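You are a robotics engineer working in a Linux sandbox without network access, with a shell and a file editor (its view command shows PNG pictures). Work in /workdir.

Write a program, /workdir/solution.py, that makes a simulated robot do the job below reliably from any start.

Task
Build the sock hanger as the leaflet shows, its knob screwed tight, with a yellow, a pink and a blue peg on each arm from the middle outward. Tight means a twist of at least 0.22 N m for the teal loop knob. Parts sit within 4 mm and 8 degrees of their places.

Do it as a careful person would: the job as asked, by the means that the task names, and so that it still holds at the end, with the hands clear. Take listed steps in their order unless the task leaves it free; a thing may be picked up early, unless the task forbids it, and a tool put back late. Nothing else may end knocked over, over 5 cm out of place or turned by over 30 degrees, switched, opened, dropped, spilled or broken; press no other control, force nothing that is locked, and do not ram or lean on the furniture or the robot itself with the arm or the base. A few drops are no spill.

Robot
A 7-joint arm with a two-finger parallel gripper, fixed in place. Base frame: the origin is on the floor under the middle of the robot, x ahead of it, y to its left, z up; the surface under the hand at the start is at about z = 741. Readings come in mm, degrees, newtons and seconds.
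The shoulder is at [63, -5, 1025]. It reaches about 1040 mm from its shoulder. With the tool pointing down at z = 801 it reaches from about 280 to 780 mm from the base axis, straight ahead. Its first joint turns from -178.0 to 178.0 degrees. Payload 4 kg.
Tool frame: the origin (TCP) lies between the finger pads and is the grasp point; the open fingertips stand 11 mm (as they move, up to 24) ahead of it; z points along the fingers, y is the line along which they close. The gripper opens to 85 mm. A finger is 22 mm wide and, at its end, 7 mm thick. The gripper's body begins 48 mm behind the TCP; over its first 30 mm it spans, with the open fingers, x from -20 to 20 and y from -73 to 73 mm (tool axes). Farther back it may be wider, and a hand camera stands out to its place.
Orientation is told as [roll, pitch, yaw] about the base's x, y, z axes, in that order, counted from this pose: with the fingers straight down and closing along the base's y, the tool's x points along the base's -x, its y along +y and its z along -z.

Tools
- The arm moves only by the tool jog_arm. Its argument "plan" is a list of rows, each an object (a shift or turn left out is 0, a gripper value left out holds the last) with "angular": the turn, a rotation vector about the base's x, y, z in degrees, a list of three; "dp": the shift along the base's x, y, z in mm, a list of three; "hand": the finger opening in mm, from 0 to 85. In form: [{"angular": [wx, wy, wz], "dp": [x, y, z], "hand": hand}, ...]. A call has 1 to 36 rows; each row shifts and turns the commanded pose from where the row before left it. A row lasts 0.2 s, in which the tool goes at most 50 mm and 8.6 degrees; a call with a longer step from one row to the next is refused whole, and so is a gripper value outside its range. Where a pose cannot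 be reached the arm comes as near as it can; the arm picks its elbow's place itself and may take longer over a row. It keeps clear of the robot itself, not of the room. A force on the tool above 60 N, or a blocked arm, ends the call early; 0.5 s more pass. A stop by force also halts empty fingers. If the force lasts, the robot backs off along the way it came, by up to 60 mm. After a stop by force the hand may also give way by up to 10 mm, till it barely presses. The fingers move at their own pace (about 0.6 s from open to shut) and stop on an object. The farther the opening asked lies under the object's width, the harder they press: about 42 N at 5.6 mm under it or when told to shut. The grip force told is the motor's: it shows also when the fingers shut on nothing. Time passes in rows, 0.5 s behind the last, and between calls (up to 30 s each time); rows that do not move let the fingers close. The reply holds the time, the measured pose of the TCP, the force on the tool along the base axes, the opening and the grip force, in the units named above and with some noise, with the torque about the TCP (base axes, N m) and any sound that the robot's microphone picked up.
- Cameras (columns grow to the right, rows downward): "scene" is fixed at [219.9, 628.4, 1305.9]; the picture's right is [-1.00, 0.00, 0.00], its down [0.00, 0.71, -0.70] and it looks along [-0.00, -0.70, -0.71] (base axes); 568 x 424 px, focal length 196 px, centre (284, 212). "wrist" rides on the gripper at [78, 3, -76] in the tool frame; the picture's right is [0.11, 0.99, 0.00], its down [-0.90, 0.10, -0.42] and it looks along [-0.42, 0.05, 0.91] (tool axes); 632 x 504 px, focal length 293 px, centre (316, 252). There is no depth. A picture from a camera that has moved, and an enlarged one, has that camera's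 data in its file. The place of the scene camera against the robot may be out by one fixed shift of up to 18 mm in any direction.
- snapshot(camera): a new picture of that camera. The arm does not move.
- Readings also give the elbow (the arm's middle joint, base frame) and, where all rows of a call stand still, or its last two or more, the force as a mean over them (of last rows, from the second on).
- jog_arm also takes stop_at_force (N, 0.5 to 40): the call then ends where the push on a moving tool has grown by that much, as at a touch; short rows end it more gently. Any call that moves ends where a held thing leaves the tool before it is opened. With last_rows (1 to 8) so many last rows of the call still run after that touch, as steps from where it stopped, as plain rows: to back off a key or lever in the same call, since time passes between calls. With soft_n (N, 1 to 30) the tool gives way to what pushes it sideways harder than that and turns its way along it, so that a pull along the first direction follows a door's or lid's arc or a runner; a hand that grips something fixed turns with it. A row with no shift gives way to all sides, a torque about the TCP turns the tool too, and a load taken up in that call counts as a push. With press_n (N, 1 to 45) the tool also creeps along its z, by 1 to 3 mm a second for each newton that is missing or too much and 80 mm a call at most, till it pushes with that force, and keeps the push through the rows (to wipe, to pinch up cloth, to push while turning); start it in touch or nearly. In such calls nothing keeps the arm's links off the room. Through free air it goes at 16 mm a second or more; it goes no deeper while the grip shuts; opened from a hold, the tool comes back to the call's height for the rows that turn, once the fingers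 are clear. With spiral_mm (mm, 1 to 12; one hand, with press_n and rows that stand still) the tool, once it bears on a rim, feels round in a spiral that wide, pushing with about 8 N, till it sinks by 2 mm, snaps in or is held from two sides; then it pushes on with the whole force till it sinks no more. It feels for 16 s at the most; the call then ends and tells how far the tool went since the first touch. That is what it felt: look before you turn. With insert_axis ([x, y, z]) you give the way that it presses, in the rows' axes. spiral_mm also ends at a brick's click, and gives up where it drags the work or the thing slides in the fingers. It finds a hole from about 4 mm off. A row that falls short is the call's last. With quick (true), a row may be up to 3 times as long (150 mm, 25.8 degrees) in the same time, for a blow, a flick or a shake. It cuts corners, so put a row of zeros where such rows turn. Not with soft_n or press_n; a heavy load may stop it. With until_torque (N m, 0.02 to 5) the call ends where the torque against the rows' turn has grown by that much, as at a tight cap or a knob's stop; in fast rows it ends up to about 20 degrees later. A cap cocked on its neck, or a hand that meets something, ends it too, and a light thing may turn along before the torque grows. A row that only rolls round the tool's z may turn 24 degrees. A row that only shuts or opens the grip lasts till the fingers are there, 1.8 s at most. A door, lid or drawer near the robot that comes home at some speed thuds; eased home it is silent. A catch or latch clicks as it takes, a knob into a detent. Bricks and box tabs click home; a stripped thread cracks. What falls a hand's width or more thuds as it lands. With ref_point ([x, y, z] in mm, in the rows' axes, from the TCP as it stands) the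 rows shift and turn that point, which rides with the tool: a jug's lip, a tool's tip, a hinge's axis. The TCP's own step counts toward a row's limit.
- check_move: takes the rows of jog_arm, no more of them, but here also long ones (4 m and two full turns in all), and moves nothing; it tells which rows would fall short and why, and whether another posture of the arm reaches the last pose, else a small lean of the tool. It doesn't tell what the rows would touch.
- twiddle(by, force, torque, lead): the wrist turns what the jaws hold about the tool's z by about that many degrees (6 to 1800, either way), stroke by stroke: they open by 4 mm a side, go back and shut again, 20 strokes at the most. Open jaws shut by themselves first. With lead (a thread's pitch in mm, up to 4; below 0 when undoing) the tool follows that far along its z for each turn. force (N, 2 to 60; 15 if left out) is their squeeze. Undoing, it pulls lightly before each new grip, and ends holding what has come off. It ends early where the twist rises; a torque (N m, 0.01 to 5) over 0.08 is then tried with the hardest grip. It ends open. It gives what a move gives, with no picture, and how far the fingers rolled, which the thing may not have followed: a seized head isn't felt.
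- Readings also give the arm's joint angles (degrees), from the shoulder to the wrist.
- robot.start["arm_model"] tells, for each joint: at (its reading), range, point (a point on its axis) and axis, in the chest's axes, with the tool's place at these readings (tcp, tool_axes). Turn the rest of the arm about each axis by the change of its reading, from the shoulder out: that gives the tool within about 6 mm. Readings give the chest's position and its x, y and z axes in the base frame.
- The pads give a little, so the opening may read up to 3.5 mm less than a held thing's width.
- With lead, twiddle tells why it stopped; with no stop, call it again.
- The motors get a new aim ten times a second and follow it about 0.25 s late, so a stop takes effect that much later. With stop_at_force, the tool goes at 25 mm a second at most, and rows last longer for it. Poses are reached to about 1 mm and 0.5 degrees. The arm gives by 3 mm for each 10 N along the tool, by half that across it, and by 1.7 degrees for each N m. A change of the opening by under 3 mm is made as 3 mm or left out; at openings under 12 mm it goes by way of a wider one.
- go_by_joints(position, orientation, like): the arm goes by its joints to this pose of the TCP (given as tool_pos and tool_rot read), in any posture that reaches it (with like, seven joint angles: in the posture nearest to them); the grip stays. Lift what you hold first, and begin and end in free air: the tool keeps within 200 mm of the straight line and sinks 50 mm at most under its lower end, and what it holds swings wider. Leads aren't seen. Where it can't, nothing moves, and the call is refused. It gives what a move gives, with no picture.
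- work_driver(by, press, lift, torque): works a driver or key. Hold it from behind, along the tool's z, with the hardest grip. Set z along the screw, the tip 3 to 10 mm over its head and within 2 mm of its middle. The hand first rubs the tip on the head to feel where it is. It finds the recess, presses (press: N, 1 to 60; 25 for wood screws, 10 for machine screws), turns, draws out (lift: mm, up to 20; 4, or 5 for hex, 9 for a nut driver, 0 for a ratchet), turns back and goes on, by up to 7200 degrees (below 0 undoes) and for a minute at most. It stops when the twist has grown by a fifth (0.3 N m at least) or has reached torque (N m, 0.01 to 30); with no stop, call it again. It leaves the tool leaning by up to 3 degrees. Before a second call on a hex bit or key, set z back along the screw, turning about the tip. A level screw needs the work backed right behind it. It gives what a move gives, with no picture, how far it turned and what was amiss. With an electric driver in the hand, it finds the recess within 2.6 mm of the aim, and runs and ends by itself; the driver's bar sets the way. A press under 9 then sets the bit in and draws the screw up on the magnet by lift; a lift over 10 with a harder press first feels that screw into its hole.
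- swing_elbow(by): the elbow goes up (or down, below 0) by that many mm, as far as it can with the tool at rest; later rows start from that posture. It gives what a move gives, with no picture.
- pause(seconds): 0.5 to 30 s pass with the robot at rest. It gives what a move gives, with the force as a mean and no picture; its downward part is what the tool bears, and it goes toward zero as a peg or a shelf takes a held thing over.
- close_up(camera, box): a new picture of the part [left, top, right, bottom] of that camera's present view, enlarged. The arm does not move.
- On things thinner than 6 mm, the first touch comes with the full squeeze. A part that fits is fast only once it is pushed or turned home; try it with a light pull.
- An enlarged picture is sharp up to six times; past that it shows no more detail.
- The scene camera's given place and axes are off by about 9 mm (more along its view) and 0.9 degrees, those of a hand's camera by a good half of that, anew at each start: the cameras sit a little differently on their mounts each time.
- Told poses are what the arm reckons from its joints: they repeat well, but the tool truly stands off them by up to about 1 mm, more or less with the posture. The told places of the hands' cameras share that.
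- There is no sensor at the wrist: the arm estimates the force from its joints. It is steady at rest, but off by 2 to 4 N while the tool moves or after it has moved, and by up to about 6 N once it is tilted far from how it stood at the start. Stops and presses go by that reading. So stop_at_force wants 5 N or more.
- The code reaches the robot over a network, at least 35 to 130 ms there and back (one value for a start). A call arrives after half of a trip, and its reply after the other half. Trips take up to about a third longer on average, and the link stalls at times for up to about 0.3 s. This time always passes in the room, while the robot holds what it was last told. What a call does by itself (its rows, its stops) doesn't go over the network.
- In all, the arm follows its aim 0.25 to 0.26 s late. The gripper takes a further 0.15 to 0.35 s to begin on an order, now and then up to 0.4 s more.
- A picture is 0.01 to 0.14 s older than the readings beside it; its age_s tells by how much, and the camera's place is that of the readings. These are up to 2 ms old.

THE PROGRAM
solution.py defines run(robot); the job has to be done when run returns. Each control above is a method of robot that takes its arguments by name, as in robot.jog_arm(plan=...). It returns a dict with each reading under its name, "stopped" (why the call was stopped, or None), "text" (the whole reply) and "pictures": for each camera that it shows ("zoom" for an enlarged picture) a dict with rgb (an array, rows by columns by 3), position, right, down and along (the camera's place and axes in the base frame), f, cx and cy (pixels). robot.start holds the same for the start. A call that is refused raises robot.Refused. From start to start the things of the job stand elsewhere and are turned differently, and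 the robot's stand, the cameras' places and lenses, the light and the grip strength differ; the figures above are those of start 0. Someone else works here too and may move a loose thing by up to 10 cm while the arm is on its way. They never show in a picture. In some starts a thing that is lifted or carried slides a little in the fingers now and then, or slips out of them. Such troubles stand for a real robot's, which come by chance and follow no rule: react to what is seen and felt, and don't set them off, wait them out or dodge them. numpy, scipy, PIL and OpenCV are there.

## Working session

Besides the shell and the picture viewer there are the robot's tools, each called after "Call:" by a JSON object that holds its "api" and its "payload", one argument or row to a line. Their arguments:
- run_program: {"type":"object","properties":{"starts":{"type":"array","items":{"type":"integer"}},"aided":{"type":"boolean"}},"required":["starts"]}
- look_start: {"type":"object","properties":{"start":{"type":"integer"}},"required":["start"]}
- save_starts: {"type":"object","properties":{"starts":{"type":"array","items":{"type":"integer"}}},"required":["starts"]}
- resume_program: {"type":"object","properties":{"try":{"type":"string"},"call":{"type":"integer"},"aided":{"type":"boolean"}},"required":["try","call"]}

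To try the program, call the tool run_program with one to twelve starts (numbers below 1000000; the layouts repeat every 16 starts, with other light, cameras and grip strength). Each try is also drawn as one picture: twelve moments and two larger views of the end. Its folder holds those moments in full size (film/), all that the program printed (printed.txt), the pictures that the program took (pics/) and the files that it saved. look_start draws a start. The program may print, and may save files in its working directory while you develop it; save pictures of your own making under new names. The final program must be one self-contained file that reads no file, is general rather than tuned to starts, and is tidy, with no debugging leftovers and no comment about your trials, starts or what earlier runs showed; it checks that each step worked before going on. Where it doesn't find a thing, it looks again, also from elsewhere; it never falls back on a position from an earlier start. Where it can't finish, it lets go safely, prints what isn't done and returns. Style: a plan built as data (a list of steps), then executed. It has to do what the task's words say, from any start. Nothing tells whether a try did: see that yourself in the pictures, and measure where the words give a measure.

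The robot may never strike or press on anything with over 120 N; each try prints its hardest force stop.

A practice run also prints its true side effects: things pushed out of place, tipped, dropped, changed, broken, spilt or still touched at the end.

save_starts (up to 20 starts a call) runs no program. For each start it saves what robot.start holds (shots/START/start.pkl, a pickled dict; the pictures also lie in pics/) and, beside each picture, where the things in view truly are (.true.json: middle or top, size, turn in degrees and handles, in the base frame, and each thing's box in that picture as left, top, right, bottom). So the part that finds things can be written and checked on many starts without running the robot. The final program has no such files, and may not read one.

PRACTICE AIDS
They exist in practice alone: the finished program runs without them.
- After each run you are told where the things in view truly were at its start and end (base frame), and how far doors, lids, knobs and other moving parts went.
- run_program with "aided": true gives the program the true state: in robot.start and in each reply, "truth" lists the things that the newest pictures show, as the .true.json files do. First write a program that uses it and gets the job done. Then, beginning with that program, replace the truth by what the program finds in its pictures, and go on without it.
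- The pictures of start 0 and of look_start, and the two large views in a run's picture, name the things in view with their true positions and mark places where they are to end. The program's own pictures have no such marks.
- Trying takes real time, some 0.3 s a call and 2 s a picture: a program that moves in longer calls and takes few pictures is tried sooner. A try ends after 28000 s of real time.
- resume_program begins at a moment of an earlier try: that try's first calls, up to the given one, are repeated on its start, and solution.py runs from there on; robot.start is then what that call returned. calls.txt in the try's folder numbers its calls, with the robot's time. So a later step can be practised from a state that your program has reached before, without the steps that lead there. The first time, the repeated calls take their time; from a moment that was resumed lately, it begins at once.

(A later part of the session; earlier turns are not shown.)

```bash
cd /workdir && wc -l src/* && cat src/00_head* src/10_shapes* src/15_kinds*
```

```text
    83 src/00_head.py
   299 src/10_shapes.py
   127 src/15_kinds.py
   242 src/20_vision.py
   115 src/25_search.py
   145 src/30_scene.py
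   203 src/40_arm.py
   126 src/50_pilot.py
   171 src/60_scout.py
   146 src/65_planner.py
   193 src/70_handler.py
   260 src/80_builder.py
  2110 total
"""Builds the standing sock hanger: four arms, the cover, the knob, then twelve pegs.

Every thing is a union of convex solids. Its pose comes from fitting that model's edges to
pictures of the wrist camera, which is first calibrated on the hub. The same models serve to
choose grips that are in reach and clear of the surroundings. Lengths are mm, angles degrees.
"""
import contextlib
import copy
import functools
import itertools
from dataclasses import dataclass, field

import cv2
import numpy as np
from scipy.optimize import least_squares
from scipy.spatial import ConvexHull
from scipy.spatial.distance import cdist
from scipy.spatial.transform import Rotation

UP = np.array([0.0, 0.0, 1.0])
DOWN = np.diag([-1.0, 1.0, -1.0, 1.0])
ROUGH_TABLE = 741.0
ROUGH_CAMERA = (78.0, 0.0, -76.0)


class Trouble(Exception):
    """A step did not work out."""


# ---------------------------------------------------------------- poses

def pose(rotation=np.eye(3), place=(0, 0, 0)):
    frame = np.eye(4)
    frame[:3, :3] = rotation
    frame[:3, 3] = place
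    return frame


def shift(x=0.0, y=0.0, z=0.0):
    return pose(place=(x, y, z))


def turn(x=0.0, y=0.0, z=0.0):
    return pose(cv2.Rodrigues(np.radians([x, y, z], dtype=float))[0])


def inverse(frame):
    return np.linalg.inv(frame)


def carry(frame, points):
    return np.asarray(points, float) @ frame[:3, :3].T + frame[:3, 3]


def unit(vectors):
    return vectors / (np.linalg.norm(vectors, axis=-1, keepdims=True) + 1e-12)


def turn_between(start, end):
    """The rotation vector, in base axes, that takes one frame's axes to the other's."""
    return Rotation.from_matrix(end[:3, :3] @ start[:3, :3].T).as_rotvec(degrees=True)


def gap(start, end):
    """Distance and angle between two frames."""
    return np.linalg.norm(end[:3, 3] - start[:3, 3]), np.linalg.norm(turn_between(start, end))


def angle(a, b):
    return np.degrees(np.arccos(np.clip(unit(a) @ unit(b), -1, 1)))


def swing(a, b):
    """The shortest rotation that takes direction a to direction b."""
    return turn(*(unit(np.cross(a, b)) * angle(a, b)))


def bearing(vector):
    return np.degrees(np.arctan2(vector[1], vector[0]))


def wrap(degrees):
    return (degrees + 180) % 360 - 180
# ---------------------------------------------------------------- shapes

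ROOMY = 25.0


class Solid:
    """The convex hull of some points."""

    def __init__(self, points):
        self.hull = hull = ConvexHull(points)
        self.points = hull.points[hull.vertices]
        self.planes = hull.equations[np.unique(hull.equations.round(3), axis=0, return_index=True)[1]]
        self.middle = (self.points.min(0) + self.points.max(0)) / 2
        self.radius = np.linalg.norm(self.points - self.middle, axis=1).max()

    def creases(self):
        """The two ends of every edge."""
        hull = self.hull
        for face, corner in np.argwhere(hull.neighbors > np.arange(len(hull.neighbors))[:, None]):
            if hull.equations[face, :3] @ hull.equations[hull.neighbors[face, corner], :3] < 0.999:
                yield hull.points[np.delete(hull.simplices[face], corner)]

    def distance(self, points):
        """A lower bound of each point's distance; negative inside."""
        return (points @ self.planes[:, :3].T + self.planes[:, 3]).max(1)

    def crossed(self, eye, points, margin, beyond=1.0):
        """Which sight lines from the eye to the points pass through the solid grown by margin."""
        rays = points - eye
        aside = np.linalg.norm(np.cross(unit(rays), self.middle - eye), axis=1)
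        near = aside < self.radius + 2 * abs(margin)
        if near.any():
            room = margin - self.planes[:, :3] @ eye - self.planes[:, 3]
            speed = rays[near] @ self.planes[:, :3].T + 1e-12
            enter = np.where(speed < 0, room / speed, 0).max(1)
            leave = np.where(speed > 0, room / speed, beyond).min(1)
            near[near] = np.maximum(enter, 0) < np.minimum(leave, beyond)
        return near


@dataclass
class Rim:
    """A sharp border, given anticlockwise about z, of a face that looks along +z or -z."""
    corners: np.ndarray
    facing: int = 1
    hole: bool = True


@dataclass
class Shape:
    """Solids whose outline is fitted, rims of its faces, and solids that only take up room.

    If distinct, each solid's outline also counts where another of them lies behind it.
    """
    colour: str
    solids: list
    rims: list = field(default_factory=list)
    extras: list = field(default_factory=list)
    distinct: bool = False

    @property
    def bulk(self):
        return self.solids + self.extras

    def points(self):
        return np.vstack([solid.points for solid in self.solids])

    def middle(self):
        return (self.points.min(0) + self.points.max(0)) / 2

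    def wire(self):
        """Points along all edges."""
        return thinned(np.vstack([solid.points for solid in self.bulk]
                                 + [np.linspace(a, b, int(np.linalg.norm(b - a) / 4) + 2)
                                    for solid in self.bulk for a, b in solid.creases()]), 4)

    def core(self):
        """Points well inside."""
        return thinned(np.vstack([0.25 * solid.middle + 0.75 * np.linspace(a, b, 9)
                                  for solid in self.solids for a, b in solid.creases()]), 4)

    def bounds(self):
        return self.wire.min(0), self.wire.max(0)

    def case(self):
        return box(*zip(*self.bounds))

    def distance(self, points):
        """How near the nearest of the points comes, up to ROOMY; negative inside."""
        low, high = self.bounds
        points = points[np.all((points > low - ROOMY) & (points < high + ROOMY), axis=1)]
        return min([ROOMY] + [solid.distance(points).min() for solid in self.bulk if len(points)])


def thinned(points, spacing):
    return points[np.unique((points / spacing).round(), axis=0, return_index=True)[1]]


def circle(radius, z, count=32):
    around = np.linspace(0, 2 * np.pi, count, endpoint=False)
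    return np.c_[radius * np.cos(around), radius * np.sin(around), np.full(count, z)]


def rectangle(length, width, z, x=0.0, rounding=0.0):
    corners = []
    for quarter, (sx, sy) in enumerate(((1, 1), (-1, 1), (-1, -1), (1, -1))):
        for a in np.radians(90 * quarter + np.linspace(0, 90, 4 if rounding else 1)):
            corners.append((x + sx * (length / 2 - rounding) + rounding * np.cos(a),
                            sy * (width / 2 - rounding) + rounding * np.sin(a), z))
    return np.array(corners)


def box(xs, ys, zs):
    return Solid(np.array(list(itertools.product(xs, ys, zs)), float))


HUB_RADIUS, HUB_DEPTH, HUB_HEIGHT = 38.27, 27.2, 159.8
FOOT_RADIUS, FOOT_HEIGHT, POLE_RADIUS = 72.3, 11.1, 13.0
STUD_RADIUS, STUD_HEIGHT = 3.0, 34.3
SOCKET_OFFSET, SOCKET_LENGTH, SOCKET_WIDTH = 23.1, 14.37, 16.31
BAR_START, BAR_END, BAR_WIDTH, BAR_HEIGHT, BAR_ROUNDING = -9.1, 144.9, 25.1, 11.4, 4.8
BAR_MIDDLE = (BAR_START + BAR_END) / 2
TENON_LENGTH, TENON_WIDTH, TENON_DEPTH, TENON_CHAMFER = 13.5, 15.4, 23.1, 1.9
SLOT_FIRST, SLOT_PITCH, SLOT_LENGTH, SLOT_WIDTH = 49.25, 38.65, 10.9, 15.7
COVER_RADIUS, COVER_HEIGHT, COVER_HOLE = 27.5, 8.5, 5.55
KNOB_RADIUS, KNOB_HEIGHT, KNOB_CHAMFER, KNOB_LEAD_IN = 16.4, 21.0, 1.8, 8.0
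LOOP_RADIUS, LOOP_WIRE, LOOP_HEIGHT = 11.4, 2.85, 30.8
HEAD_THICKNESS, HEAD_WIDTH, HEAD_HEIGHT, HEAD_ROUNDING = 11.55, 24.1, 13.5, 2.0
SHANK_THICKNESS, SHANK_WIDTH, SHANK_LENGTH = 9.4, 14.0, 50.0
WAIST_WIDTH, WAIST_DEPTH, JAW_WIDTH, JAW_DEPTH, TIP_WIDTH = 10.2, 29.3, 11.4, 43.0, 6.0
MAT_LENGTH, MAT_WIDTH, MAT_BORDER, MAT_HEIGHT = 246.0, 198.0, 4.0, 10.0
WALL_NEAR, WALL_FAR, WALL_WIDTH, WALL_HEIGHT = -84.6, 26.0, 7.5, 26.5
RAIL_PITCH, RAIL_WIDTH, RAIL_HEIGHT, PEG_PITCH = 81.8, 27.0, 57.6, 48.4
LEAFLET_WIDTH, LEAFLET_HEIGHT, LEAFLET_LEAN = 430.0, 305.0, 30.0


def hull_of(scale, *rings):
    return Solid(scale * np.vstack(rings))


def stand_shape(scale):
    socket = scale * rectangle(SOCKET_LENGTH, SOCKET_WIDTH, 0, SOCKET_OFFSET)
    return Shape(
        "white",
        [hull_of(scale, circle(HUB_RADIUS, 0, 48), circle(HUB_RADIUS, -HUB_DEPTH, 48))],
        [Rim(carry(turn(z=90 * side), socket)) for side in range(4)],
        [hull_of(scale, circle(STUD_RADIUS + 1, 0.5, 8), circle(STUD_RADIUS + 1, STUD_HEIGHT, 8)),
         hull_of(scale, circle(POLE_RADIUS, -HUB_DEPTH - 1, 8), circle(POLE_RADIUS, -HUB_HEIGHT, 8))])


def foot_shape(scale):
    return Shape("white", [hull_of(scale, circle(FOOT_RADIUS, FOOT_HEIGHT, 48), circle(FOOT_RADIUS - 9, 0, 12))])


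def arm_shape(scale):
    bar = [rectangle(BAR_END - BAR_START, BAR_WIDTH, z, BAR_MIDDLE, BAR_ROUNDING) for z in (0, BAR_HEIGHT)]
    tenon = [rectangle(TENON_LENGTH - 2 * cut, TENON_WIDTH - 2 * cut, z)
             for cut, z in ((0, 1), (0, TENON_CHAMFER - TENON_DEPTH), (TENON_CHAMFER, -TENON_DEPTH))]
    slots = [Rim(scale * rectangle(SLOT_LENGTH, SLOT_WIDTH, z, SLOT_FIRST + SLOT_PITCH * slot), facing)
             for slot in range(3) for z, facing in ((BAR_HEIGHT, 1), (0, -1))]
    return Shape("teal", [hull_of(scale, *bar), hull_of(scale, *tenon)],
                 slots + [Rim(scale * bar[1], hole=False)])


def cover_shape(scale):
    disc = [circle(COVER_RADIUS, z, 48) for z in (0, COVER_HEIGHT)]
    return Shape("white", [hull_of(scale, *disc)],
                 [Rim(scale * circle(COVER_HOLE, COVER_HEIGHT, 16)), Rim(scale * disc[1], hole=False)])


def knob_shape(scale):
    body = hull_of(scale, circle(KNOB_RADIUS, 0), circle(KNOB_RADIUS, KNOB_HEIGHT - KNOB_CHAMFER),
                   circle(KNOB_RADIUS - KNOB_CHAMFER, KNOB_HEIGHT))
    wire = circle(LOOP_WIRE, 0, 10) + (LOOP_RADIUS, 0, 0)
    cuts = [carry(shift(z=LOOP_HEIGHT) @ turn(y=a), wire) for a in range(0, 361, 20)]
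    return Shape("teal", [body] + [hull_of(scale, *pair) for pair in zip(cuts, cuts[1:])])


def peg_shape(scale, colour):
    head = []
    for a in np.radians((0, 30, 60, 85)):
        inset, rise = HEAD_ROUNDING * (1 - np.cos(a)), HEAD_ROUNDING * (1 - np.sin(a))
        head += [rectangle(HEAD_THICKNESS - 2 * inset, HEAD_WIDTH - 2 * inset, z, 0, HEAD_ROUNDING - inset)
                 for z in (rise, HEAD_HEIGHT - rise)]
    neck, waist, jaw, tip = (rectangle(SHANK_THICKNESS, width, -depth) for width, depth in (
        (SHANK_WIDTH, -1), (WAIST_WIDTH, WAIST_DEPTH), (JAW_WIDTH, JAW_DEPTH), (TIP_WIDTH, SHANK_LENGTH)))
    return Shape(colour, [hull_of(scale, *head), hull_of(scale, neck, waist - UP / 2),
                          hull_of(scale, waist + UP / 2, jaw, tip)], distinct=True)


def mat_shape(scale, bars, width, height):
    """A dark mat on its board, with wooden bars across it."""
    def block(length, breadth, x, low, high):
        return hull_of(scale, rectangle(length, breadth, low, x), rectangle(length, breadth, high, x))

    return Shape("dark", [block(MAT_LENGTH, MAT_WIDTH, 0, -0.1, 0)],
                 [Rim(scale * rectangle(width, MAT_WIDTH, height, x)) for x in bars],
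                 [block(width - 0.4, MAT_WIDTH - 0.4, x, 0, height - 0.2) for x in bars]
                 + [block(MAT_LENGTH + 2 * MAT_BORDER, MAT_WIDTH + 2 * MAT_BORDER, 0, -MAT_HEIGHT, -0.3)])


def tray_shape(scale):
    return mat_shape(scale, (WALL_NEAR, WALL_FAR), WALL_WIDTH, WALL_HEIGHT)


def rack_shape(scale):
    return mat_shape(scale, (-RAIL_PITCH, 0, RAIL_PITCH), RAIL_WIDTH, RAIL_HEIGHT)


def leaflet_shape():
    """A board that leans back toward +x."""
    board = box((0, 2), (-LEAFLET_WIDTH / 2, LEAFLET_WIDTH / 2), (0, LEAFLET_HEIGHT))
    return Shape("white", [Solid(carry(turn(y=LEAFLET_LEAN), board.points))])


@dataclass(eq=False)
class Thing:
    """A shape at a pose in the base frame."""
    kind: str
    shape: Shape
    frame: np.ndarray
    quality: float = 1.0

    @property
    def middle(self):
        return carry(self.frame, self.shape.middle)

    @property
    def points(self):
        return carry(self.frame, self.shape.points)

    @property
    def bottom(self):
        return carry(self.frame, self.shape.wire)[:, 2].min()

    @property
    def radius(self):
        return np.linalg.norm(self.shape.points - self.shape.middle, axis=1).max()

    def at(self, frame, quality=1.0):
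        return Thing(self.kind, self.shape, frame, quality)

    def clearance(self, other):
        relative = inverse(self.frame) @ other.frame
        corners = carry(relative, other.shape.case.points)
        low, high = self.shape.bounds
        if max(*(low - corners.max(0)), *(corners.min(0) - high)) > ROOMY:
            return ROOMY
        return min(self.shape.distance(carry(relative, other.shape.wire)),
                   other.shape.distance(carry(inverse(relative), self.shape.wire)))

    def hides(self, eye, points, margin, beyond=1.0):
        back = inverse(self.frame)
        eye, points = carry(back, eye), carry(back, points)
        hidden = self.shape.case.crossed(eye, points, 2 * margin, beyond)
        if hidden.any():
            hidden[hidden] = np.any([solid.crossed(eye, points[hidden], margin, beyond) for solid in self.shape.bulk], 0)
        return hidden


def best(things):
    return max(things, key=lambda thing: thing.quality)


def fingertip(opening):
    """How far the fingertips stand ahead of the TCP; they swing on a parallel linkage."""
    return np.sqrt(57.2 ** 2 - (min(opening, 85) / 2 - 5.5) ** 2) - 33.2


@functools.cache
def finger_shape(opening):
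    half, tip = opening / 2, fingertip(opening)
    solids = []
    for side in (-1, 1):
        link = [(x, side * y, z) for x in (-19, 19)
                for y, z in ((half + 2, tip - 46), (half + 28, tip - 46), (half / 4 + 64, -72), (5, -70))]
        solids += [box((-11, 11), (side * half, side * (half + 7)), (tip - 38, tip)),
                   box((-8, 8), (side * (half + 6), side * (half + 14)), (tip - 50, tip - 7)),
                   Solid(np.array(link))]
    return Shape("black", solids)


@functools.cache
def hand_shape(opening):
    """The fingers and, with room to spare, the gripper's body, the wrist and the cameras."""
    body = [box((-23, 23), (-48, 48), (-80, -46)), hull_of(1, circle(52, -72, 12), circle(58, -365, 12)),
            box((-68, -30), (-24, 24), (-120, -64)), box((56, 110), (-26, 26), (-118, -60)),
            box((40, 88), (-54, 54), (-176, -119))]
    return Shape("black", finger_shape(opening).solids, extras=body)


def hand_at(frame, opening):
    return Thing("hand", hand_shape(round(min(opening, 85))), frame)
# ---------------------------------------------------------------- the kit

PEGS = ("yellow peg", "pink peg", "blue peg")
BOTH_WAYS = (0, -12, 12, -24, 24, -35, 35, -45, 45)
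STEEP = (35, 45, 53)
ALL_ROUND = tuple(range(0, 360, 15))


@dataclass(eq=False)
class Grip:
    """The tool's frame in a part's frame."""
    frame: np.ndarray
    width: float
    cost: float


def grips(floor, width, tilts, cost=0.0, cants=(0,)):
    """Grips from above that close along the y of the frame floor and reach down to its origin.

    A tilt is a lean about the closing line, a cant a lean across it.
    """
    found = []
    for tilt, cant, flip in itertools.product(tilts, cants, (0, 180)):
        corner = 11 * np.sin(np.radians(tilt))
        frame = (floor @ turn(x=cant) @ shift(corner, 0, abs(corner)) @ turn(y=-tilt) @ turn(z=flip) @ DOWN
                 @ shift(z=-fingertip(width)))
        found.append(Grip(frame, width, cost + (tilt / 45) ** 2 + abs(cant) / 10))
    return found


def end_on(grip):
    """Whether, with the tool at this frame of a peg, the camera looks along the shank."""
    return angle(carry(grip, ROUGH_CAMERA), UP) < 25


@dataclass
class Lie:
    """How a part is turned as it is let go and once it has settled; an arm may bridge the tray's walls."""
    released: np.ndarray
    settled: np.ndarray
    cost: float = 0.0
    bridging: bool = False


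@dataclass
class Kind:
    """A sort of thing.

    Each rest is a way it may be found lying, with the height of its middle over the table;
    twins are poses that look much the same, and spins the turns about its z that change nothing.
    Grips are firm enough for mounting it, holds only for laying it down anew in one of its lies.
    Pushes are ways for the shut fingers to bear on its top.
    """
    shape: Shape
    rests: list
    yaw_step: int
    twins: list = field(default_factory=list)
    spins: tuple = (0,)
    grips: list = field(default_factory=list)
    holds: list = field(default_factory=list)
    lies: list = field(default_factory=list)
    pushes: list = field(default_factory=list)


def pushes_on(height):
    return [push for spin in (0, 90) for push in grips(turn(z=spin) @ shift(z=height), 0, BOTH_WAYS)]


def arm_kind(scale):
    width, height = scale * BAR_WIDTH, scale * BAR_HEIGHT
    firm, holds = grips(shift(14, 0, 1.5), width, (0, -12, 12, -24, 24)), []
    for x in (32, 45, 60, 80, 105):
        firm += grips(shift(x, 0, -3), width, BOTH_WAYS, x / 60)
        holds += grips(shift(x, 0, -3), width, BOTH_WAYS, x / 60, (-15, 15, -24, 24, -33, 33))
        holds += grips(shift(x, 0, height - 1.5) @ turn(x=180), width, BOTH_WAYS, x / 60)
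        for side in (-90, 90):
            firm += grips(shift(x, 0, height / 2) @ turn(x=side) @ shift(z=-6), height, BOTH_WAYS, 1 + x / 60)
    for grip in firm:
        camera_faces_away_from_hub = grip.frame[0, 0] > 0
        grip.cost += 3 * camera_faces_away_from_hub
    floors = [shift(z=-3) @ turn(x=180)] + [shift(z=z) @ turn(x=side) @ shift(z=-9) for z in (-10, -17) for side in (-90, 90)]
    for floor in floors:
        holds += grips(floor @ turn(z=90), scale * TENON_LENGTH, (*BOTH_WAYS, -53, 53), 1)
    slope = turn(y=np.degrees(np.arctan(TENON_DEPTH / BAR_END)))
    lies = ([Lie(turn(x=roll), turn(), abs(roll) / 15, True) for roll in (0, -25, 25, -40, 40, -55, 55)]
            + [Lie(lie, lie, cost) for lie, cost in ((slope, 0.5), (turn(x=-90), 5), (turn(x=90), 5), (turn(x=180), 12))])
    bar = shift(scale * BAR_MIDDLE, 0, height / 2)
    return Kind(arm_shape(scale), [(turn(), 30), (turn(y=12), 10), (turn(x=90), 18), (turn(x=-90), 18), (turn(x=180), 22)],
                5, [bar @ turn(*axis) @ inverse(bar) for axis in 180 * np.eye(3)], (0,), firm, holds, lies, pushes_on(height))


def cover_kind(scale):
    firm = [grip for spin in ALL_ROUND for z, cost in ((-2, 0), (1.5, 1.5))
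            for grip in grips(turn(z=spin) @ shift(z=z), 2 * scale * COVER_RADIUS, (0, 12, 24, *STEEP), cost)]
    return Kind(cover_shape(scale), [(turn(), 21), (turn(), 8)], 180, [], ALL_ROUND, firm, [], [Lie(turn(), turn())])


def knob_kind(scale):
    width, lying, firm, holds = 2 * scale * KNOB_RADIUS, turn(y=90), [], []
    for spin in ALL_ROUND:
        firm += grips(turn(z=spin) @ shift(z=4), width, (0, 12, 24))
        for z, cost in ((2, 0), (6, 0.5)):
            firm += grips(turn(z=spin) @ shift(-5, 0, z), width, STEEP, cost)
        holds += grips(turn(z=spin) @ shift(10, 0, KNOB_HEIGHT / 2) @ inverse(lying), width, BOTH_WAYS)
    return Kind(knob_shape(scale), [(turn(), 28)] + [(lying @ turn(z=a), 22) for a in (0, 60, 120)], 15,
                [turn(z=a) for a in (36, 72, 108, 144)], ALL_ROUND, firm, holds, [Lie(turn(), turn()), Lie(lying, lying, 2)])


def peg_kind(scale, colour):
    thickness, width, lying = scale * HEAD_THICKNESS, scale * HEAD_WIDTH, turn(y=90)
    firm = grips(turn(z=90) @ shift(z=2.5), thickness, BOTH_WAYS) + grips(shift(z=2.5), width, BOTH_WAYS, 1)
    for spin in (0, 180):
        firm += grips(turn(z=spin + 90) @ shift(-8, 0, 0), thickness, STEEP, 2)
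        firm += grips(turn(z=spin) @ shift(-12, 0, -7.5), width, (35, 45), 2)
        for side, across, down in ((0, width, 4), (90, thickness, 6)):
            firm += grips(turn(z=spin + side) @ shift(down, 0, HEAD_HEIGHT / 2) @ inverse(lying), across, (*BOTH_WAYS, -53, 53), 4)
    for grip in firm:
        grip.cost += end_on(grip.frame) * (7 if grip.width == width else 1.5)
    return Kind(peg_shape(scale, colour), [(lying, 10)], 10, [turn(z=90)], (0, 180), firm, [], [Lie(lying, lying, 3)],
                pushes_on(scale * HEAD_HEIGHT))


def kinds_of(scale):
    return {"tray": Kind(tray_shape(scale), [(turn(), MAT_HEIGHT)], 4, [turn(z=180)]),
            "rack": Kind(rack_shape(scale), [(turn(), MAT_HEIGHT)], 4),
            "arm": arm_kind(scale), "cover": cover_kind(scale), "knob": knob_kind(scale),
            **{name: peg_kind(scale, name.split()[0]) for name in PEGS}}
```

```bash
cd /workdir && cat src/20_vision* src/25_search*
```

```text
# ---------------------------------------------------------------- pictures and model fitting

# Hue in degrees, its tolerance, and the saturations between which a colour starts to count.
COLOURS = {"teal": (176, 24, 0.14, 0.32), "blue": (223, 20, 0.12, 0.30), "pink": (336, 24, 0.10, 0.24)}


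def likeness(rgb, colour, rare=False):
    """How well each pixel of an image agrees with a part's colour, from 0 to 1.

    Wood can be nearly yellow, so where that colour should be rare it has to stand out.
    """
    hue, saturation, value = cv2.split(cv2.cvtColor(np.asarray(rgb, np.float32), cv2.COLOR_RGB2HSV))
    if colour == "white":
        return np.clip((0.36 - saturation) / 0.16, 0, 1) * np.clip((value - 70) / 70, 0, 1)
    if colour == "dark":
        return np.clip((32 - saturation * (value + 40)) / 12, 0, 1) * np.clip((170 - value) / 40, 0, 1)
    if colour == "yellow":
        depth = saturation * hue * (np.abs(hue - 50) < 16)
        return np.clip((depth - max(20, np.percentile(depth, 92) if rare else 0)) / 6, 0, 1)
    centre, width, dull, vivid = COLOURS[colour]
    return (np.clip(2.5 - 2 * np.abs(wrap(hue - centre)) / width, 0, 1)
            * np.clip((saturation - dull) / (vivid - dull), 0, 1) * np.clip((value - 10) / 15, 0, 1))


class View:
    """A picture with its pinhole camera; fix corrects the camera's told pose."""

    def __init__(self, picture, fix=np.eye(4), balance=(1, 1, 1)):
        left, _, right = np.linalg.svd(np.stack([picture[key] for key in ("right", "down", "along")], 1))
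        self.told = pose(left @ right, picture["position"])
        self.raw = np.asarray(picture["rgb"], np.float32)
        self.size = np.array(self.raw.shape[1::-1])
        self.focus = picture["f"]
        self.centre = np.array([picture["cx"], picture["cy"]]) - 0.5
        self.tool = None
        self.blockers = []
        self.correct(fix, balance)

    def correct(self, fix, balance):
        self.frame, self.rgb, self.blurs = self.told @ fix, self.raw * np.float32(balance), {}

    @property
    def eye(self):
        return self.frame[:3, 3]

    def project(self, points, frame=None):
        local = carry(inverse(self.frame if frame is None else frame), points)
        return self.focus * local[..., :2] / np.maximum(local[..., 2:], 1) + self.centre

    def inside(self, pixels, border=3):
        return np.all((pixels > border) & (pixels < self.size - 1 - border), axis=-1)

    def rays(self, pixels):
        flat = (np.asarray(pixels, float) - self.centre) / self.focus
        return np.concatenate([flat, np.ones_like(flat[..., :1])], -1) @ self.frame[:3, :3].T

    def on_level(self, pixels, z):
        rays = self.rays(pixels)
        return self.eye + rays * (z - self.eye[2]) / np.minimum(rays[..., 2:], -1e-3)

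    def sample(self, pixels, blur=1):
        if blur not in self.blurs:
            self.blurs[blur] = cv2.GaussianBlur(self.rgb, (0, 0), blur)
        return cv2.remap(self.blurs[blur], np.asarray(pixels, np.float32), None, cv2.INTER_LINEAR,
                         borderMode=cv2.BORDER_REPLICATE)

    def silhouette(self, things):
        mask = np.zeros(self.raw.shape[:2], np.uint8)
        for thing in things:
            for solid in thing.shape.solids:
                pixels = np.clip(self.project(carry(thing.frame, solid.points)), -9000, 9000)
                cv2.fillConvexPoly(mask, cv2.convexHull(np.int32(pixels.round())), 1)
        return mask > 0

    def shows(self, points, others=(), margin=1.0):
        """Which points lie in the picture with nothing known in front of them."""
        seen = self.inside(self.project(points))
        for thing in itertools.chain(self.blockers, others):
            seen &= ~thing.hides(self.eye, points, margin)
        return seen


def colours_at(points, views, others=()):
    """The colours of those points that the views show."""
    return np.vstack([view.sample(view.project(points)[None])[0][view.shows(points, others)] for view in views])


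def along_loop(corners, spacing):
    """Evenly spaced points of a closed polygon, and its direction at each."""
    sides = np.roll(corners, -1, 0) - corners
    lengths = np.linalg.norm(sides, axis=1) + 1e-9
    ends = np.cumsum(lengths)
    count = max(8, int(ends[-1] / spacing))
    walked = (np.arange(count) + 0.5) * ends[-1] / count
    side = np.searchsorted(ends, walked)
    return corners[side] + sides[side] * (1 - (ends[side] - walked) / lengths[side])[:, None], unit(sides[side])


def contour(shape, eye, spacing):
    """The shape's edges as seen from an eye in its own frame.

    Gives points, for each the direction across its sight line that leads off the coloured
    face, and whether it belongs to the outline.
    """
    ahead = swing(UP, shape.middle - eye + 1e-6)[:3, :3]
    points, tangents, owners = [], [], []
    for number, solid in enumerate(shape.solids):
        local = (solid.points - eye) @ ahead
        order = cv2.convexHull(np.float32(1000 * local[:, :2] / np.maximum(local[:, 2:], 1)), returnPoints=False)
        loop, direction = along_loop(solid.points[order[:, 0]], spacing)
        points.append(loop)
        tangents.append(direction)
        owners.append(np.full(len(loop), number))
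    for rim in shape.rims:
        if unit(eye - rim.corners.mean(0))[2] * rim.facing > 0.15:
            loop, direction = along_loop(rim.corners, spacing * (0.6 if rim.hole else 1))
            keep = rim.hole | (np.sum(np.cross(direction, UP) * unit(eye - loop), 1) > 0.15)
            points.append(loop[keep])
            tangents.append(direction[keep] * rim.facing * (1 if rim.hole else -1))
            owners.append(np.full(keep.sum(), -1))
    points, tangents, owners = np.vstack(points), np.vstack(tangents), np.concatenate(owners)
    outline, keep = owners >= 0, np.ones(len(points), bool)
    for number, solid in enumerate(shape.solids):
        foreign = outline & (owners != number)
        keep[foreign] &= ~solid.crossed(eye, points[foreign], 0.05, beyond=1.03 if shape.distinct else 9)
        keep[~outline] &= ~solid.crossed(eye, points[~outline], -0.1)
    for solid in shape.extras:
        keep &= ~solid.crossed(eye, points, 0)
    return points[keep], unit(np.cross(tangents, points - eye))[keep], outline[keep]


@dataclass
class Edges:
    """Model points, and for each the plane through the eye in which the picture shows it."""
    points: np.ndarray
    planes: np.ndarray
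    weights: np.ndarray

    def misses(self, in_camera):
        return np.sum(carry(in_camera, self.points) * self.planes, 1)


def find_edges(thing, view, reach, others=()):
    """Searches the picture, up to reach mm across the thing's contour, for its edges."""
    eye = carry(inverse(thing.frame), view.eye)
    per_mm = view.focus / np.linalg.norm(eye - thing.shape.middle)
    points, across, outline = contour(thing.shape, eye, max(0.7, 4 / per_mm, reach / 3))
    keep = view.shows(carry(thing.frame, points), others)
    if keep.sum() < 8:
        return Edges(np.zeros((0, 3)), np.zeros((0, 3)), np.zeros(0))
    points, across, outline = points[keep], across[keep], outline[keep]
    pixels = view.project(carry(thing.frame, points))
    planes = across @ thing.frame[:3, :3].T @ view.frame[:3, :3]
    normals = unit(planes[:, :2])
    tangents = normals[:, ::-1] * (-1, 1)

    span = max(2.5, reach * per_mm)
    step = max(0.75, span / 24)
    offsets = step * np.arange(-int(span / step) - 4, int(span / step) + 5)
    line = pixels[:, None] + offsets[:, None] * normals[:, None]
    profile = np.mean([view.sample(line + side * 1.5 * tangents[:, None], 0.8 if step < 1.6 else 1.6)
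                       for side in (-1, 0, 1)], axis=0)
    like = likeness(profile, thing.shape.colour)
    slope = np.linalg.norm(profile[:, 2:] - profile[:, :-2], axis=2)[:, 2:-2]
    within, without = like[:, :-8], like[:, 8:]
    if thing.shape.colour == "white":
        light = profile.mean(2)
        darker = np.clip((light[:, :-8] - light[:, 8:]) / 10, 0.1, 1)
        within = np.maximum(within, 0.4) * np.where(outline[:, None], 1, darker)
    contrast = slope[:, 1:-1] / (slope[:, 1:-1] + 3 + 0.06 * profile[:, 4:-4].max(2))
    peak = (slope[:, 1:-1] >= slope[:, :-2]) & (slope[:, 1:-1] > slope[:, 2:])
    strength = peak * contrast * (0.1 + 0.9 * within) * np.where(outline[:, None], 1 - 0.6 * without, 1)
    best = np.argmax(strength * np.exp(-0.5 * (offsets[4:-4] / span) ** 2), 1)
    each = np.arange(len(points))
    before, top, after = (slope[each, best + k] for k in range(3))
    found = offsets[4:-4][best] + step * np.clip((before - after) / (2 * (before - 2 * top + after) - 1e-6), -1, 1)

    flat = (pixels + found[:, None] * normals - view.centre) / view.focus
    planes = unit(np.c_[normals, -np.sum(normals * flat, 1)])
    return Edges(points, planes, np.clip((strength[each, best] - 0.08) / 0.17, 0, 1))


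def nudge(motion):
    return shift(*motion[:3]) @ turn(*motion[3:6])


def joint_edges(things, view, reach, others):
    """The edges of several things, in the frame of the first."""
    found = [find_edges(thing, view, reach, [other for other in (*others, *things) if other is not thing])
             for thing in things]
    points = [carry(inverse(things[0].frame) @ thing.frame, edges.points) for thing, edges in zip(things, found)]
    return Edges(np.vstack(points), np.vstack([edges.planes for edges in found]),
                 np.concatenate([edges.weights for edges in found]))


def fit(guess, views, slack=(8, 8, 8, 10, 10, 10), reach=5.0, others=(), axes=np.eye(4), riders=()):
    """Refines the pose of a thing, and of the riders that move with it, on one or more views.

    Slack is the expected error of the guess along and about the given axes. The result's
    quality is the share of its visible contour that lies on edges of the pictures.
    """
    pivot = pose(axes[:3, :3], guess.middle)
    start = inverse(pivot) @ guess.frame
    stiffness = 1 / np.r_[slack, np.full(3 * len(views) - 3, 0.3)] ** 2
    state = np.zeros(len(stiffness))
    pixel = max(np.linalg.norm(view.eye - guess.middle) / view.focus for view in views)
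    finest = max(2.0 if riders else 0.5, 2.5 * pixel)

    def frame_in(number):
        sway = state[3 + 3 * number:6 + 3 * number] if number else np.zeros(3)
        return shift(*sway) @ pivot @ nudge(state) @ start

    def things_in(number):
        return [thing.at(frame_in(number) @ inverse(guess.frame) @ thing.frame) for thing in (guess, *riders)]

    for span in np.r_[reach, np.geomspace(max(reach, finest), finest, 3 if riders else 5)]:
        edges = [joint_edges(things_in(k), view, span, others) for k, view in enumerate(views)]
        for tolerance in span * np.array([0.6, 0.4, 0.25, 0.18]):
            normal, pull = np.diag(stiffness), stiffness * state
            for k, (view, seen) in enumerate(zip(views, edges)):
                frame = frame_in(k)
                misses = seen.misses(inverse(view.frame) @ frame)
                planes = seen.planes @ view.frame[:3, :3].T
                slopes = np.zeros((len(misses), len(state)))
                slopes[:, :3] = planes @ pivot[:3, :3]
                levers = carry(inverse(pivot) @ frame, seen.points) - state[:3]
                slopes[:, 3:6] = np.radians(np.cross(levers, slopes[:, :3]))
                if k:
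                    slopes[:, 3 + 3 * k:6 + 3 * k] = planes
                weights = seen.weights / (1 + (misses / tolerance) ** 2) ** 2 / (2 * tolerance) ** 2
                normal += slopes.T @ (slopes * weights[:, None])
                pull += slopes.T @ (misses * weights)
            state -= np.linalg.solve(normal, pull)
    hits = np.concatenate([seen.weights * (np.abs(seen.misses(inverse(view.frame) @ frame_in(k))) < 0.5 * finest)
                           for k, (view, seen) in enumerate(zip(views, edges))])
    return guess.at(frame_in(0), hits.sum() / max(len(hits), 30))


def fill(thing, views, others=()):
    """The share of the thing's visible inside that has its colour."""
    colours = colours_at(carry(thing.frame, thing.shape.core), views, others)
    return likeness(colours[None], thing.shape.colour).mean() if len(colours) > 3 else 0.0
class Chart:
    """A square of a picture redrawn as if seen from above, true at the level of its middle."""

    def __init__(self, view, middle, half, grain, others=()):
        self.view, self.middle, self.grain = view, np.asarray(middle, float), grain
        ticks = np.arange(-half, half + grain, grain)
        self.points = self.middle + np.stack(np.broadcast_arrays(ticks[None], ticks[:, None], 0.0), -1)
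        self.rgb = view.sample(view.project(self.points), 0.8)
        self.seen = view.shows(self.points.reshape(-1, 3), others).reshape(self.rgb.shape[:2])

    def stencil(self, shape, frame):
        """Weights that reward the shape's silhouette and punish its holes and surround."""
        eye = self.view.eye

        def flatten(points):
            rays = carry(frame, points) - eye
            return (eye + rays * (self.middle[2] - eye[2]) / rays[:, 2:] - self.middle)[:, :2] / self.grain

        band = max(3, int(np.ceil(5 / self.grain)))
        half = int(np.abs(flatten(shape.points)).max()) + band + 2
        body, holes = np.zeros((2, 2 * half + 1, 2 * half + 1), np.uint8)
        slant = unit(eye - self.middle) @ frame[:3, 2]
        layers = [(body, solid.points) for solid in shape.solids]
        layers += [(holes, rim.corners) for rim in shape.rims if rim.hole and rim.facing * slant > 0.6]
        for layer, points in layers:
            cv2.fillConvexPoly(layer, cv2.convexHull(np.int32(16 * (flatten(points) + half))), 1, shift=4)
        surround = cv2.dilate(body, np.ones((3, 3), np.uint8), iterations=band) & ~body
        body &= ~holes
        share = min(0.5, 3 * holes.sum() / body.sum())
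        return np.float32(body / body.sum() - share * holes / max(holes.sum(), 1) - (1 - share) * surround / surround.sum())

    def in_line(self, shape, rest, point):
        """The frame rest, shifted level till the shape's middle is seen at that point of the chart."""
        middle, ray = carry(rest, shape.middle), point - self.view.eye
        return shift(*(self.view.eye + ray * (middle[2] - self.view.eye[2]) / ray[2] - middle)) @ rest

    def spot(self, shape, rests, like, count):
        """Scores and frames, each a shifted one of rests, at which the shape best covers the map like."""
        like = np.float32(np.where(self.seen, like, 0.25))
        stencils = (self.stencil(shape, self.in_line(shape, rest, self.middle)) for rest in rests)
        scores = np.array([cv2.filter2D(like, -1, stencil, borderType=cv2.BORDER_CONSTANT) for stencil in stencils])
        top, which = scores.max(0), scores.argmax(0)
        peaks = np.argwhere((top >= cv2.dilate(top, np.ones((11, 11), np.uint8))) & (top > 0.25))
        peaks = sorted(map(tuple, peaks), key=lambda cell: -top[cell])[:count]
        return [(top[cell], self.in_line(shape, rests[which[cell]], self.points[cell])) for cell in peaks]


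def spot_hub(chart, shape, level, count):
    """Frames at which the chart shows a bright disc with the hub's four dark sockets."""
    top = Shape("white", [Solid(shape.points * (1, 1, 0.01))], shape.rims)
    rests = [shift(z=level) @ turn(z=yaw) for yaw in range(0, 90, 6)]
    return [frame for _, frame in chart.spot(top, rests, chart.rgb.min(2) / 128, count)]


def find_hub(view, middle, half):
    """The best match of the stand's hub near a point, or None."""
    shape, chart = stand_shape(1), Chart(view, middle, half, max(1, half / 130))
    hubs = [Thing("stand", shape, frame) for rise in (-20, -7, 7, 20) for frame in spot_hub(chart, shape, middle[2] + rise, 2)]
    for reach in (6, 3):
        hubs = [fit(hub, [view], (10, 10, 15, 1.5, 1.5, 8), reach) for hub in hubs]
    return best(hubs) if hubs and best(hubs).quality > 0.68 else None


def find_leaflet(views, near):
    """Tries every place behind a point of the table for a pale board with wood round its foot."""
    def border(inset):
        edge = LEAFLET_WIDTH / 2 - inset
        return ([(0, y, 2 * inset) for y in np.linspace(-195, 195, 10)]
                + [(0, y, z) for y in (-edge, edge) for z in (25, 50, 75, 100)])

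    places = near + [(x, y, 0) for x in range(50, 520, 12) for y in range(-360, 360, 12)]
    dullness = [np.clip(rgb.min(2) / (rgb.max(2) + 15), 0.5, 0.8)
                for rgb in (cv2.GaussianBlur(view.rgb, (0, 0), 2) for view in views)]
    found = []
    for yaw in range(-42, 43, 3):
        points = places[:, None] + carry(turn(z=yaw) @ turn(y=LEAFLET_LEAN), border(12) + border(-12))
        scores = 0
        for view, dull in zip(views, dullness):
            values = cv2.remap(dull, np.float32(view.project(points)), None, cv2.INTER_NEAREST, borderValue=np.nan)
            within, without = np.split(values, 2, axis=1)
            scores += np.nansum(np.clip(within - without, -0.08, 0.08), axis=1)
        found.append((scores.max(), shift(*places[scores.argmax()]) @ turn(z=yaw)))
    return best(fit(Thing("leaflet", leaflet_shape(), frame), views, (12, 12, 1, 0.3, 0.3, 3), 12)
                for _, frame in sorted(found, key=lambda entry: -entry[0])[:4])


def calibrate(sightings):
    """Solves for the camera's true seat, the kit's scale and the hub's pose.

    Each sighting is a view and the hub, of scale 1, as fitted to that view alone.
    """
    def sure_edges(view, hub):
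        hub = hub.at(hub.frame @ turn(z=90 * round(turn_between(hub.frame, first)[2] / 90)))
        edges = find_edges(hub, view, 0.6)
        pixel = np.linalg.norm(view.eye - hub.middle) / view.focus
        edges.weights *= (np.abs(edges.misses(inverse(view.frame) @ hub.frame)) < 1.2 * pixel) / pixel
        return edges

    def model(x):
        return nudge(x[:6]), shift(*x[6:9]) @ turn(z=x[9]), x[10]

    def misses(x):
        fix, hub, scale = model(x)
        sways = x[11:].reshape(-1, 3)
        terms = [x[:3] / 6, x[3:6] / 0.7, sways.ravel() / 0.3]
        for (view, _), edges, sway in zip(sightings, seen, sways):
            sized = inverse(view.told @ fix) @ shift(*sway) @ hub @ np.diag([scale, scale, scale, 1])
            terms.append(edges.weights * edges.misses(sized))
        return np.concatenate(terms)

    first = sightings[0][1].frame
    seen = [sure_edges(*sighting) for sighting in sightings]
    x = np.r_[np.zeros(6), first[:3, 3], bearing(first[:3, 0]), 1, np.zeros(3 * len(sightings))]
    x = least_squares(misses, x).x
    return *model(x), np.abs(x[11:]).max()
```

```bash
cd /workdir && cat src/30_scene*
```

```text
# ---------------------------------------------------------------- what is where

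ON_TABLE = (8, 8, 1, 0.2, 0.2, 4)
HANGING = (4, 4, 0.02, 0.02, 0.02, 10)
STANDING = (5, 5, 0.02, 0.01, 0.01, 3)


def hangs(part):
    return part.kind in PEGS and part.frame[2, 2] > 0.9


class Scene:
    """The table's height, the fixtures, the loose parts and the hanger as far as it is built."""

    def __init__(self):
        self.table = ROUGH_TABLE
        self.scale = 1.0
        self.kinds = {}
        self.fixtures = {}
        self.loose = []
        self.hanger = {}

    @property
    def stand(self):
        return self.hanger["stand"]

    def things(self, *but):
        return [thing for thing in (*self.fixtures.values(), *self.loose, *self.hanger.values()) if thing not in but]

    def clearance(self, moving, *but):
        return min([moving.bottom - self.table, ROOMY] + [thing.clearance(moving) for thing in self.things(*but)])

    def refit(self, thing, views, slack, reach=4.0, offset=(0, 0, 0)):
        """The thing as the views show it, with a quality that also counts its colour."""
        others = self.things(thing)
        seen = fit(thing.at(shift(*offset) @ thing.frame), views, slack, reach, others)
        return seen.at(seen.frame, seen.quality * min(1, 1.15 * fill(seen, views, others)))

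    def locate(self, thing, views, slack, offsets):
        """Refits the thing, and if that leaves doubt, also from the offsets."""
        seen = self.refit(thing, views, slack)
        if seen.quality < 0.8 and len(offsets):
            other = best(self.refit(thing, views, slack, offset=offset) for offset in offsets)
            return other if other.quality > seen.quality + 0.08 else seen
        return seen

    def righted(self, part, views, *but):
        """The part, or the arm rolled over if the views show its tenon on the other side."""
        def shown(arm):
            area = 10 * arm.frame[2, 2]
            for view in views:
                own = view.silhouette([arm]) & ~view.silhouette(view.blockers + alike)
                area += np.sum(likeness(view.rgb, "teal")[own] - 0.5) * np.sum((view.eye - part.middle) ** 2) / view.focus ** 2
            return area

        if part.kind != "arm":
            return part
        alike = [thing for thing in self.things(*but) if thing.shape.colour == "teal"]
        note("  righted", shown(part) - shown(part.at(part.frame @ self.kinds["arm"].twins[0])))  #D
        return max(part, part.at(part.frame @ self.kinds["arm"].twins[0], part.quality), key=shown)

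    def rested(self, part):
        """The part's frame, raised by the little that would leave it sunk into the table or the tray."""
        supports = [self.fixtures["tray"].clearance(part)] if "tray" in self.fixtures else []
        sunk = -min(0, part.bottom - self.table, *supports)
        return shift(z=sunk if sunk < 4 else 0) @ part.frame

    def hanger_at(self, frame):
        return [thing.at(frame @ inverse(self.stand.frame) @ thing.frame) for thing in self.hanger.values()]

    def fit_hanger(self, frame, views):
        stand, *riders = self.hanger_at(frame)
        return fit(stand, views, STANDING, 5, self.things(*self.hanger.values()), riders=riders)

    def move_hanger(self, frame):
        for thing, moved in zip(self.hanger.values(), self.hanger_at(frame)):
            thing.frame = moved.frame

    def find_hanger(self, views):
        """The stand, wherever near its last place the views show it with what it carries."""
        stand, frames = self.stand, []
        bars = [Solid(carry(inverse(stand.frame) @ thing.frame, thing.shape.solids[0].points))
                for thing in self.hanger.values() if thing.kind == "arm"]
        rests = [stand.frame @ turn(z=yaw) for yaw in range(0, 360, 4)]
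        for view in views:
            chart = Chart(view, stand.frame[:3, 3], 320, 2.5)
            frames += spot_hub(chart, stand.shape, stand.frame[2, 3], 2)
            if bars:
                frames += [frame for _, frame in chart.spot(Shape("teal", bars), rests, likeness(chart.rgb, "teal"), 3)]
        found = best(self.fit_hanger(frame, views) for frame in frames + [stand.frame])
        twins = [self.fit_hanger(found.frame @ turn(z=yaw), views) for yaw in (0, 90, 180, 270)]
        return max(twins, key=lambda twin: twin.quality - gap(twin.frame, stand.frame)[1] / 1500)

    def spots(self, name, views, middle, half):
        """Guesses at things of a kind on the table, the rack or the hanger near a point, the likeliest first."""
        kind, spots = self.kinds[name], []
        floors = self.table + self.scale * np.array([0, RAIL_HEIGHT + MAT_HEIGHT, HUB_HEIGHT + BAR_HEIGHT])
        floor = floors[np.argmin(np.abs(floors + 20 - middle[2]))]
        for view in views:
            chart = Chart(view, (*middle[:2], floor + 20), half, half / 120, self.things())
            like = likeness(chart.rgb, kind.shape.colour, rare=True)
            for (lie, height), first in itertools.product(kind.rests, (0, 180)):
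                rests = [shift(z=floor + height) @ turn(z=yaw) @ lie @ shift(*-kind.shape.middle)
                         for yaw in range(first, first + 180, kind.yaw_step)]
                spots += chart.spot(kind.shape, rests, like, 5)
        return [Thing(name, kind.shape, frame, score) for score, frame in sorted(spots, key=lambda spot: -spot[0])]

    def find(self, name, views, middle, half, slack=(6, 6, 10, 8, 8, 8)):
        """The things of a kind, not known so far, that the views show near a point; the surest first."""
        def settled(guess):
            thing = self.refit(self.refit(guess, views, slack, 5), views, slack, 3)
            return thing.at(thing.frame, thing.quality * (0.8 if thing.bottom < self.table - 5 else 1))

        def covers(front, thing):
            core = carry(thing.frame, thing.shape.core)
            return np.mean([front.hides(view.eye, core, 2, beyond=9) for view in views]) > 0.45

        tried, found = [], []
        for guess in self.spots(name, views, middle, half):
            if sum(covers(thing, guess) * (1 + 4 * (thing.quality > 0.75)) for thing in tried) < 8:
                tried.append(settled(guess))
        for thing in sorted(tried, key=lambda thing: -thing.quality):
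            if thing.quality > 0.3 and not any(covers(better, thing) for better in found):
                twins = [settled(thing.at(thing.frame @ twin)) for twin in self.kinds[name].twins]
                found.append(self.righted(best([thing] + twins), views))
        return sorted(found, key=lambda thing: -thing.quality)

    def mats(self, name, views, middle, half):
        return [fit(guess, views, ON_TABLE, 8, self.things()) for guess in self.spots(name, views, middle, half)]

    def hooks(self, rack):
        """The frames in which pegs hang in the rack."""
        return [rack.frame @ shift(*self.scale * np.array([rail * RAIL_PITCH, place * PEG_PITCH, RAIL_HEIGHT])) @ turn(z=90)
                for rail in (-1, 0, 1) for place in (-1.5, -0.5, 0.5, 1.5)]

    def pegs_on(self, rack, views):
        """The pegs that the views show hanging in the rack."""
        pegs, others = [], self.things(*self.loose) + [rack]
        for frame in self.hooks(rack):
            colours = colours_at(carry(frame, rectangle(3, 12, HEAD_HEIGHT - 2)), views, others)
            for name in PEGS:
                shape = self.kinds[name].shape
                if len(colours) and likeness(colours[None], shape.colour).mean() > 0.45:
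                    pegs.append(Thing(name, shape, frame))
        return pegs
```

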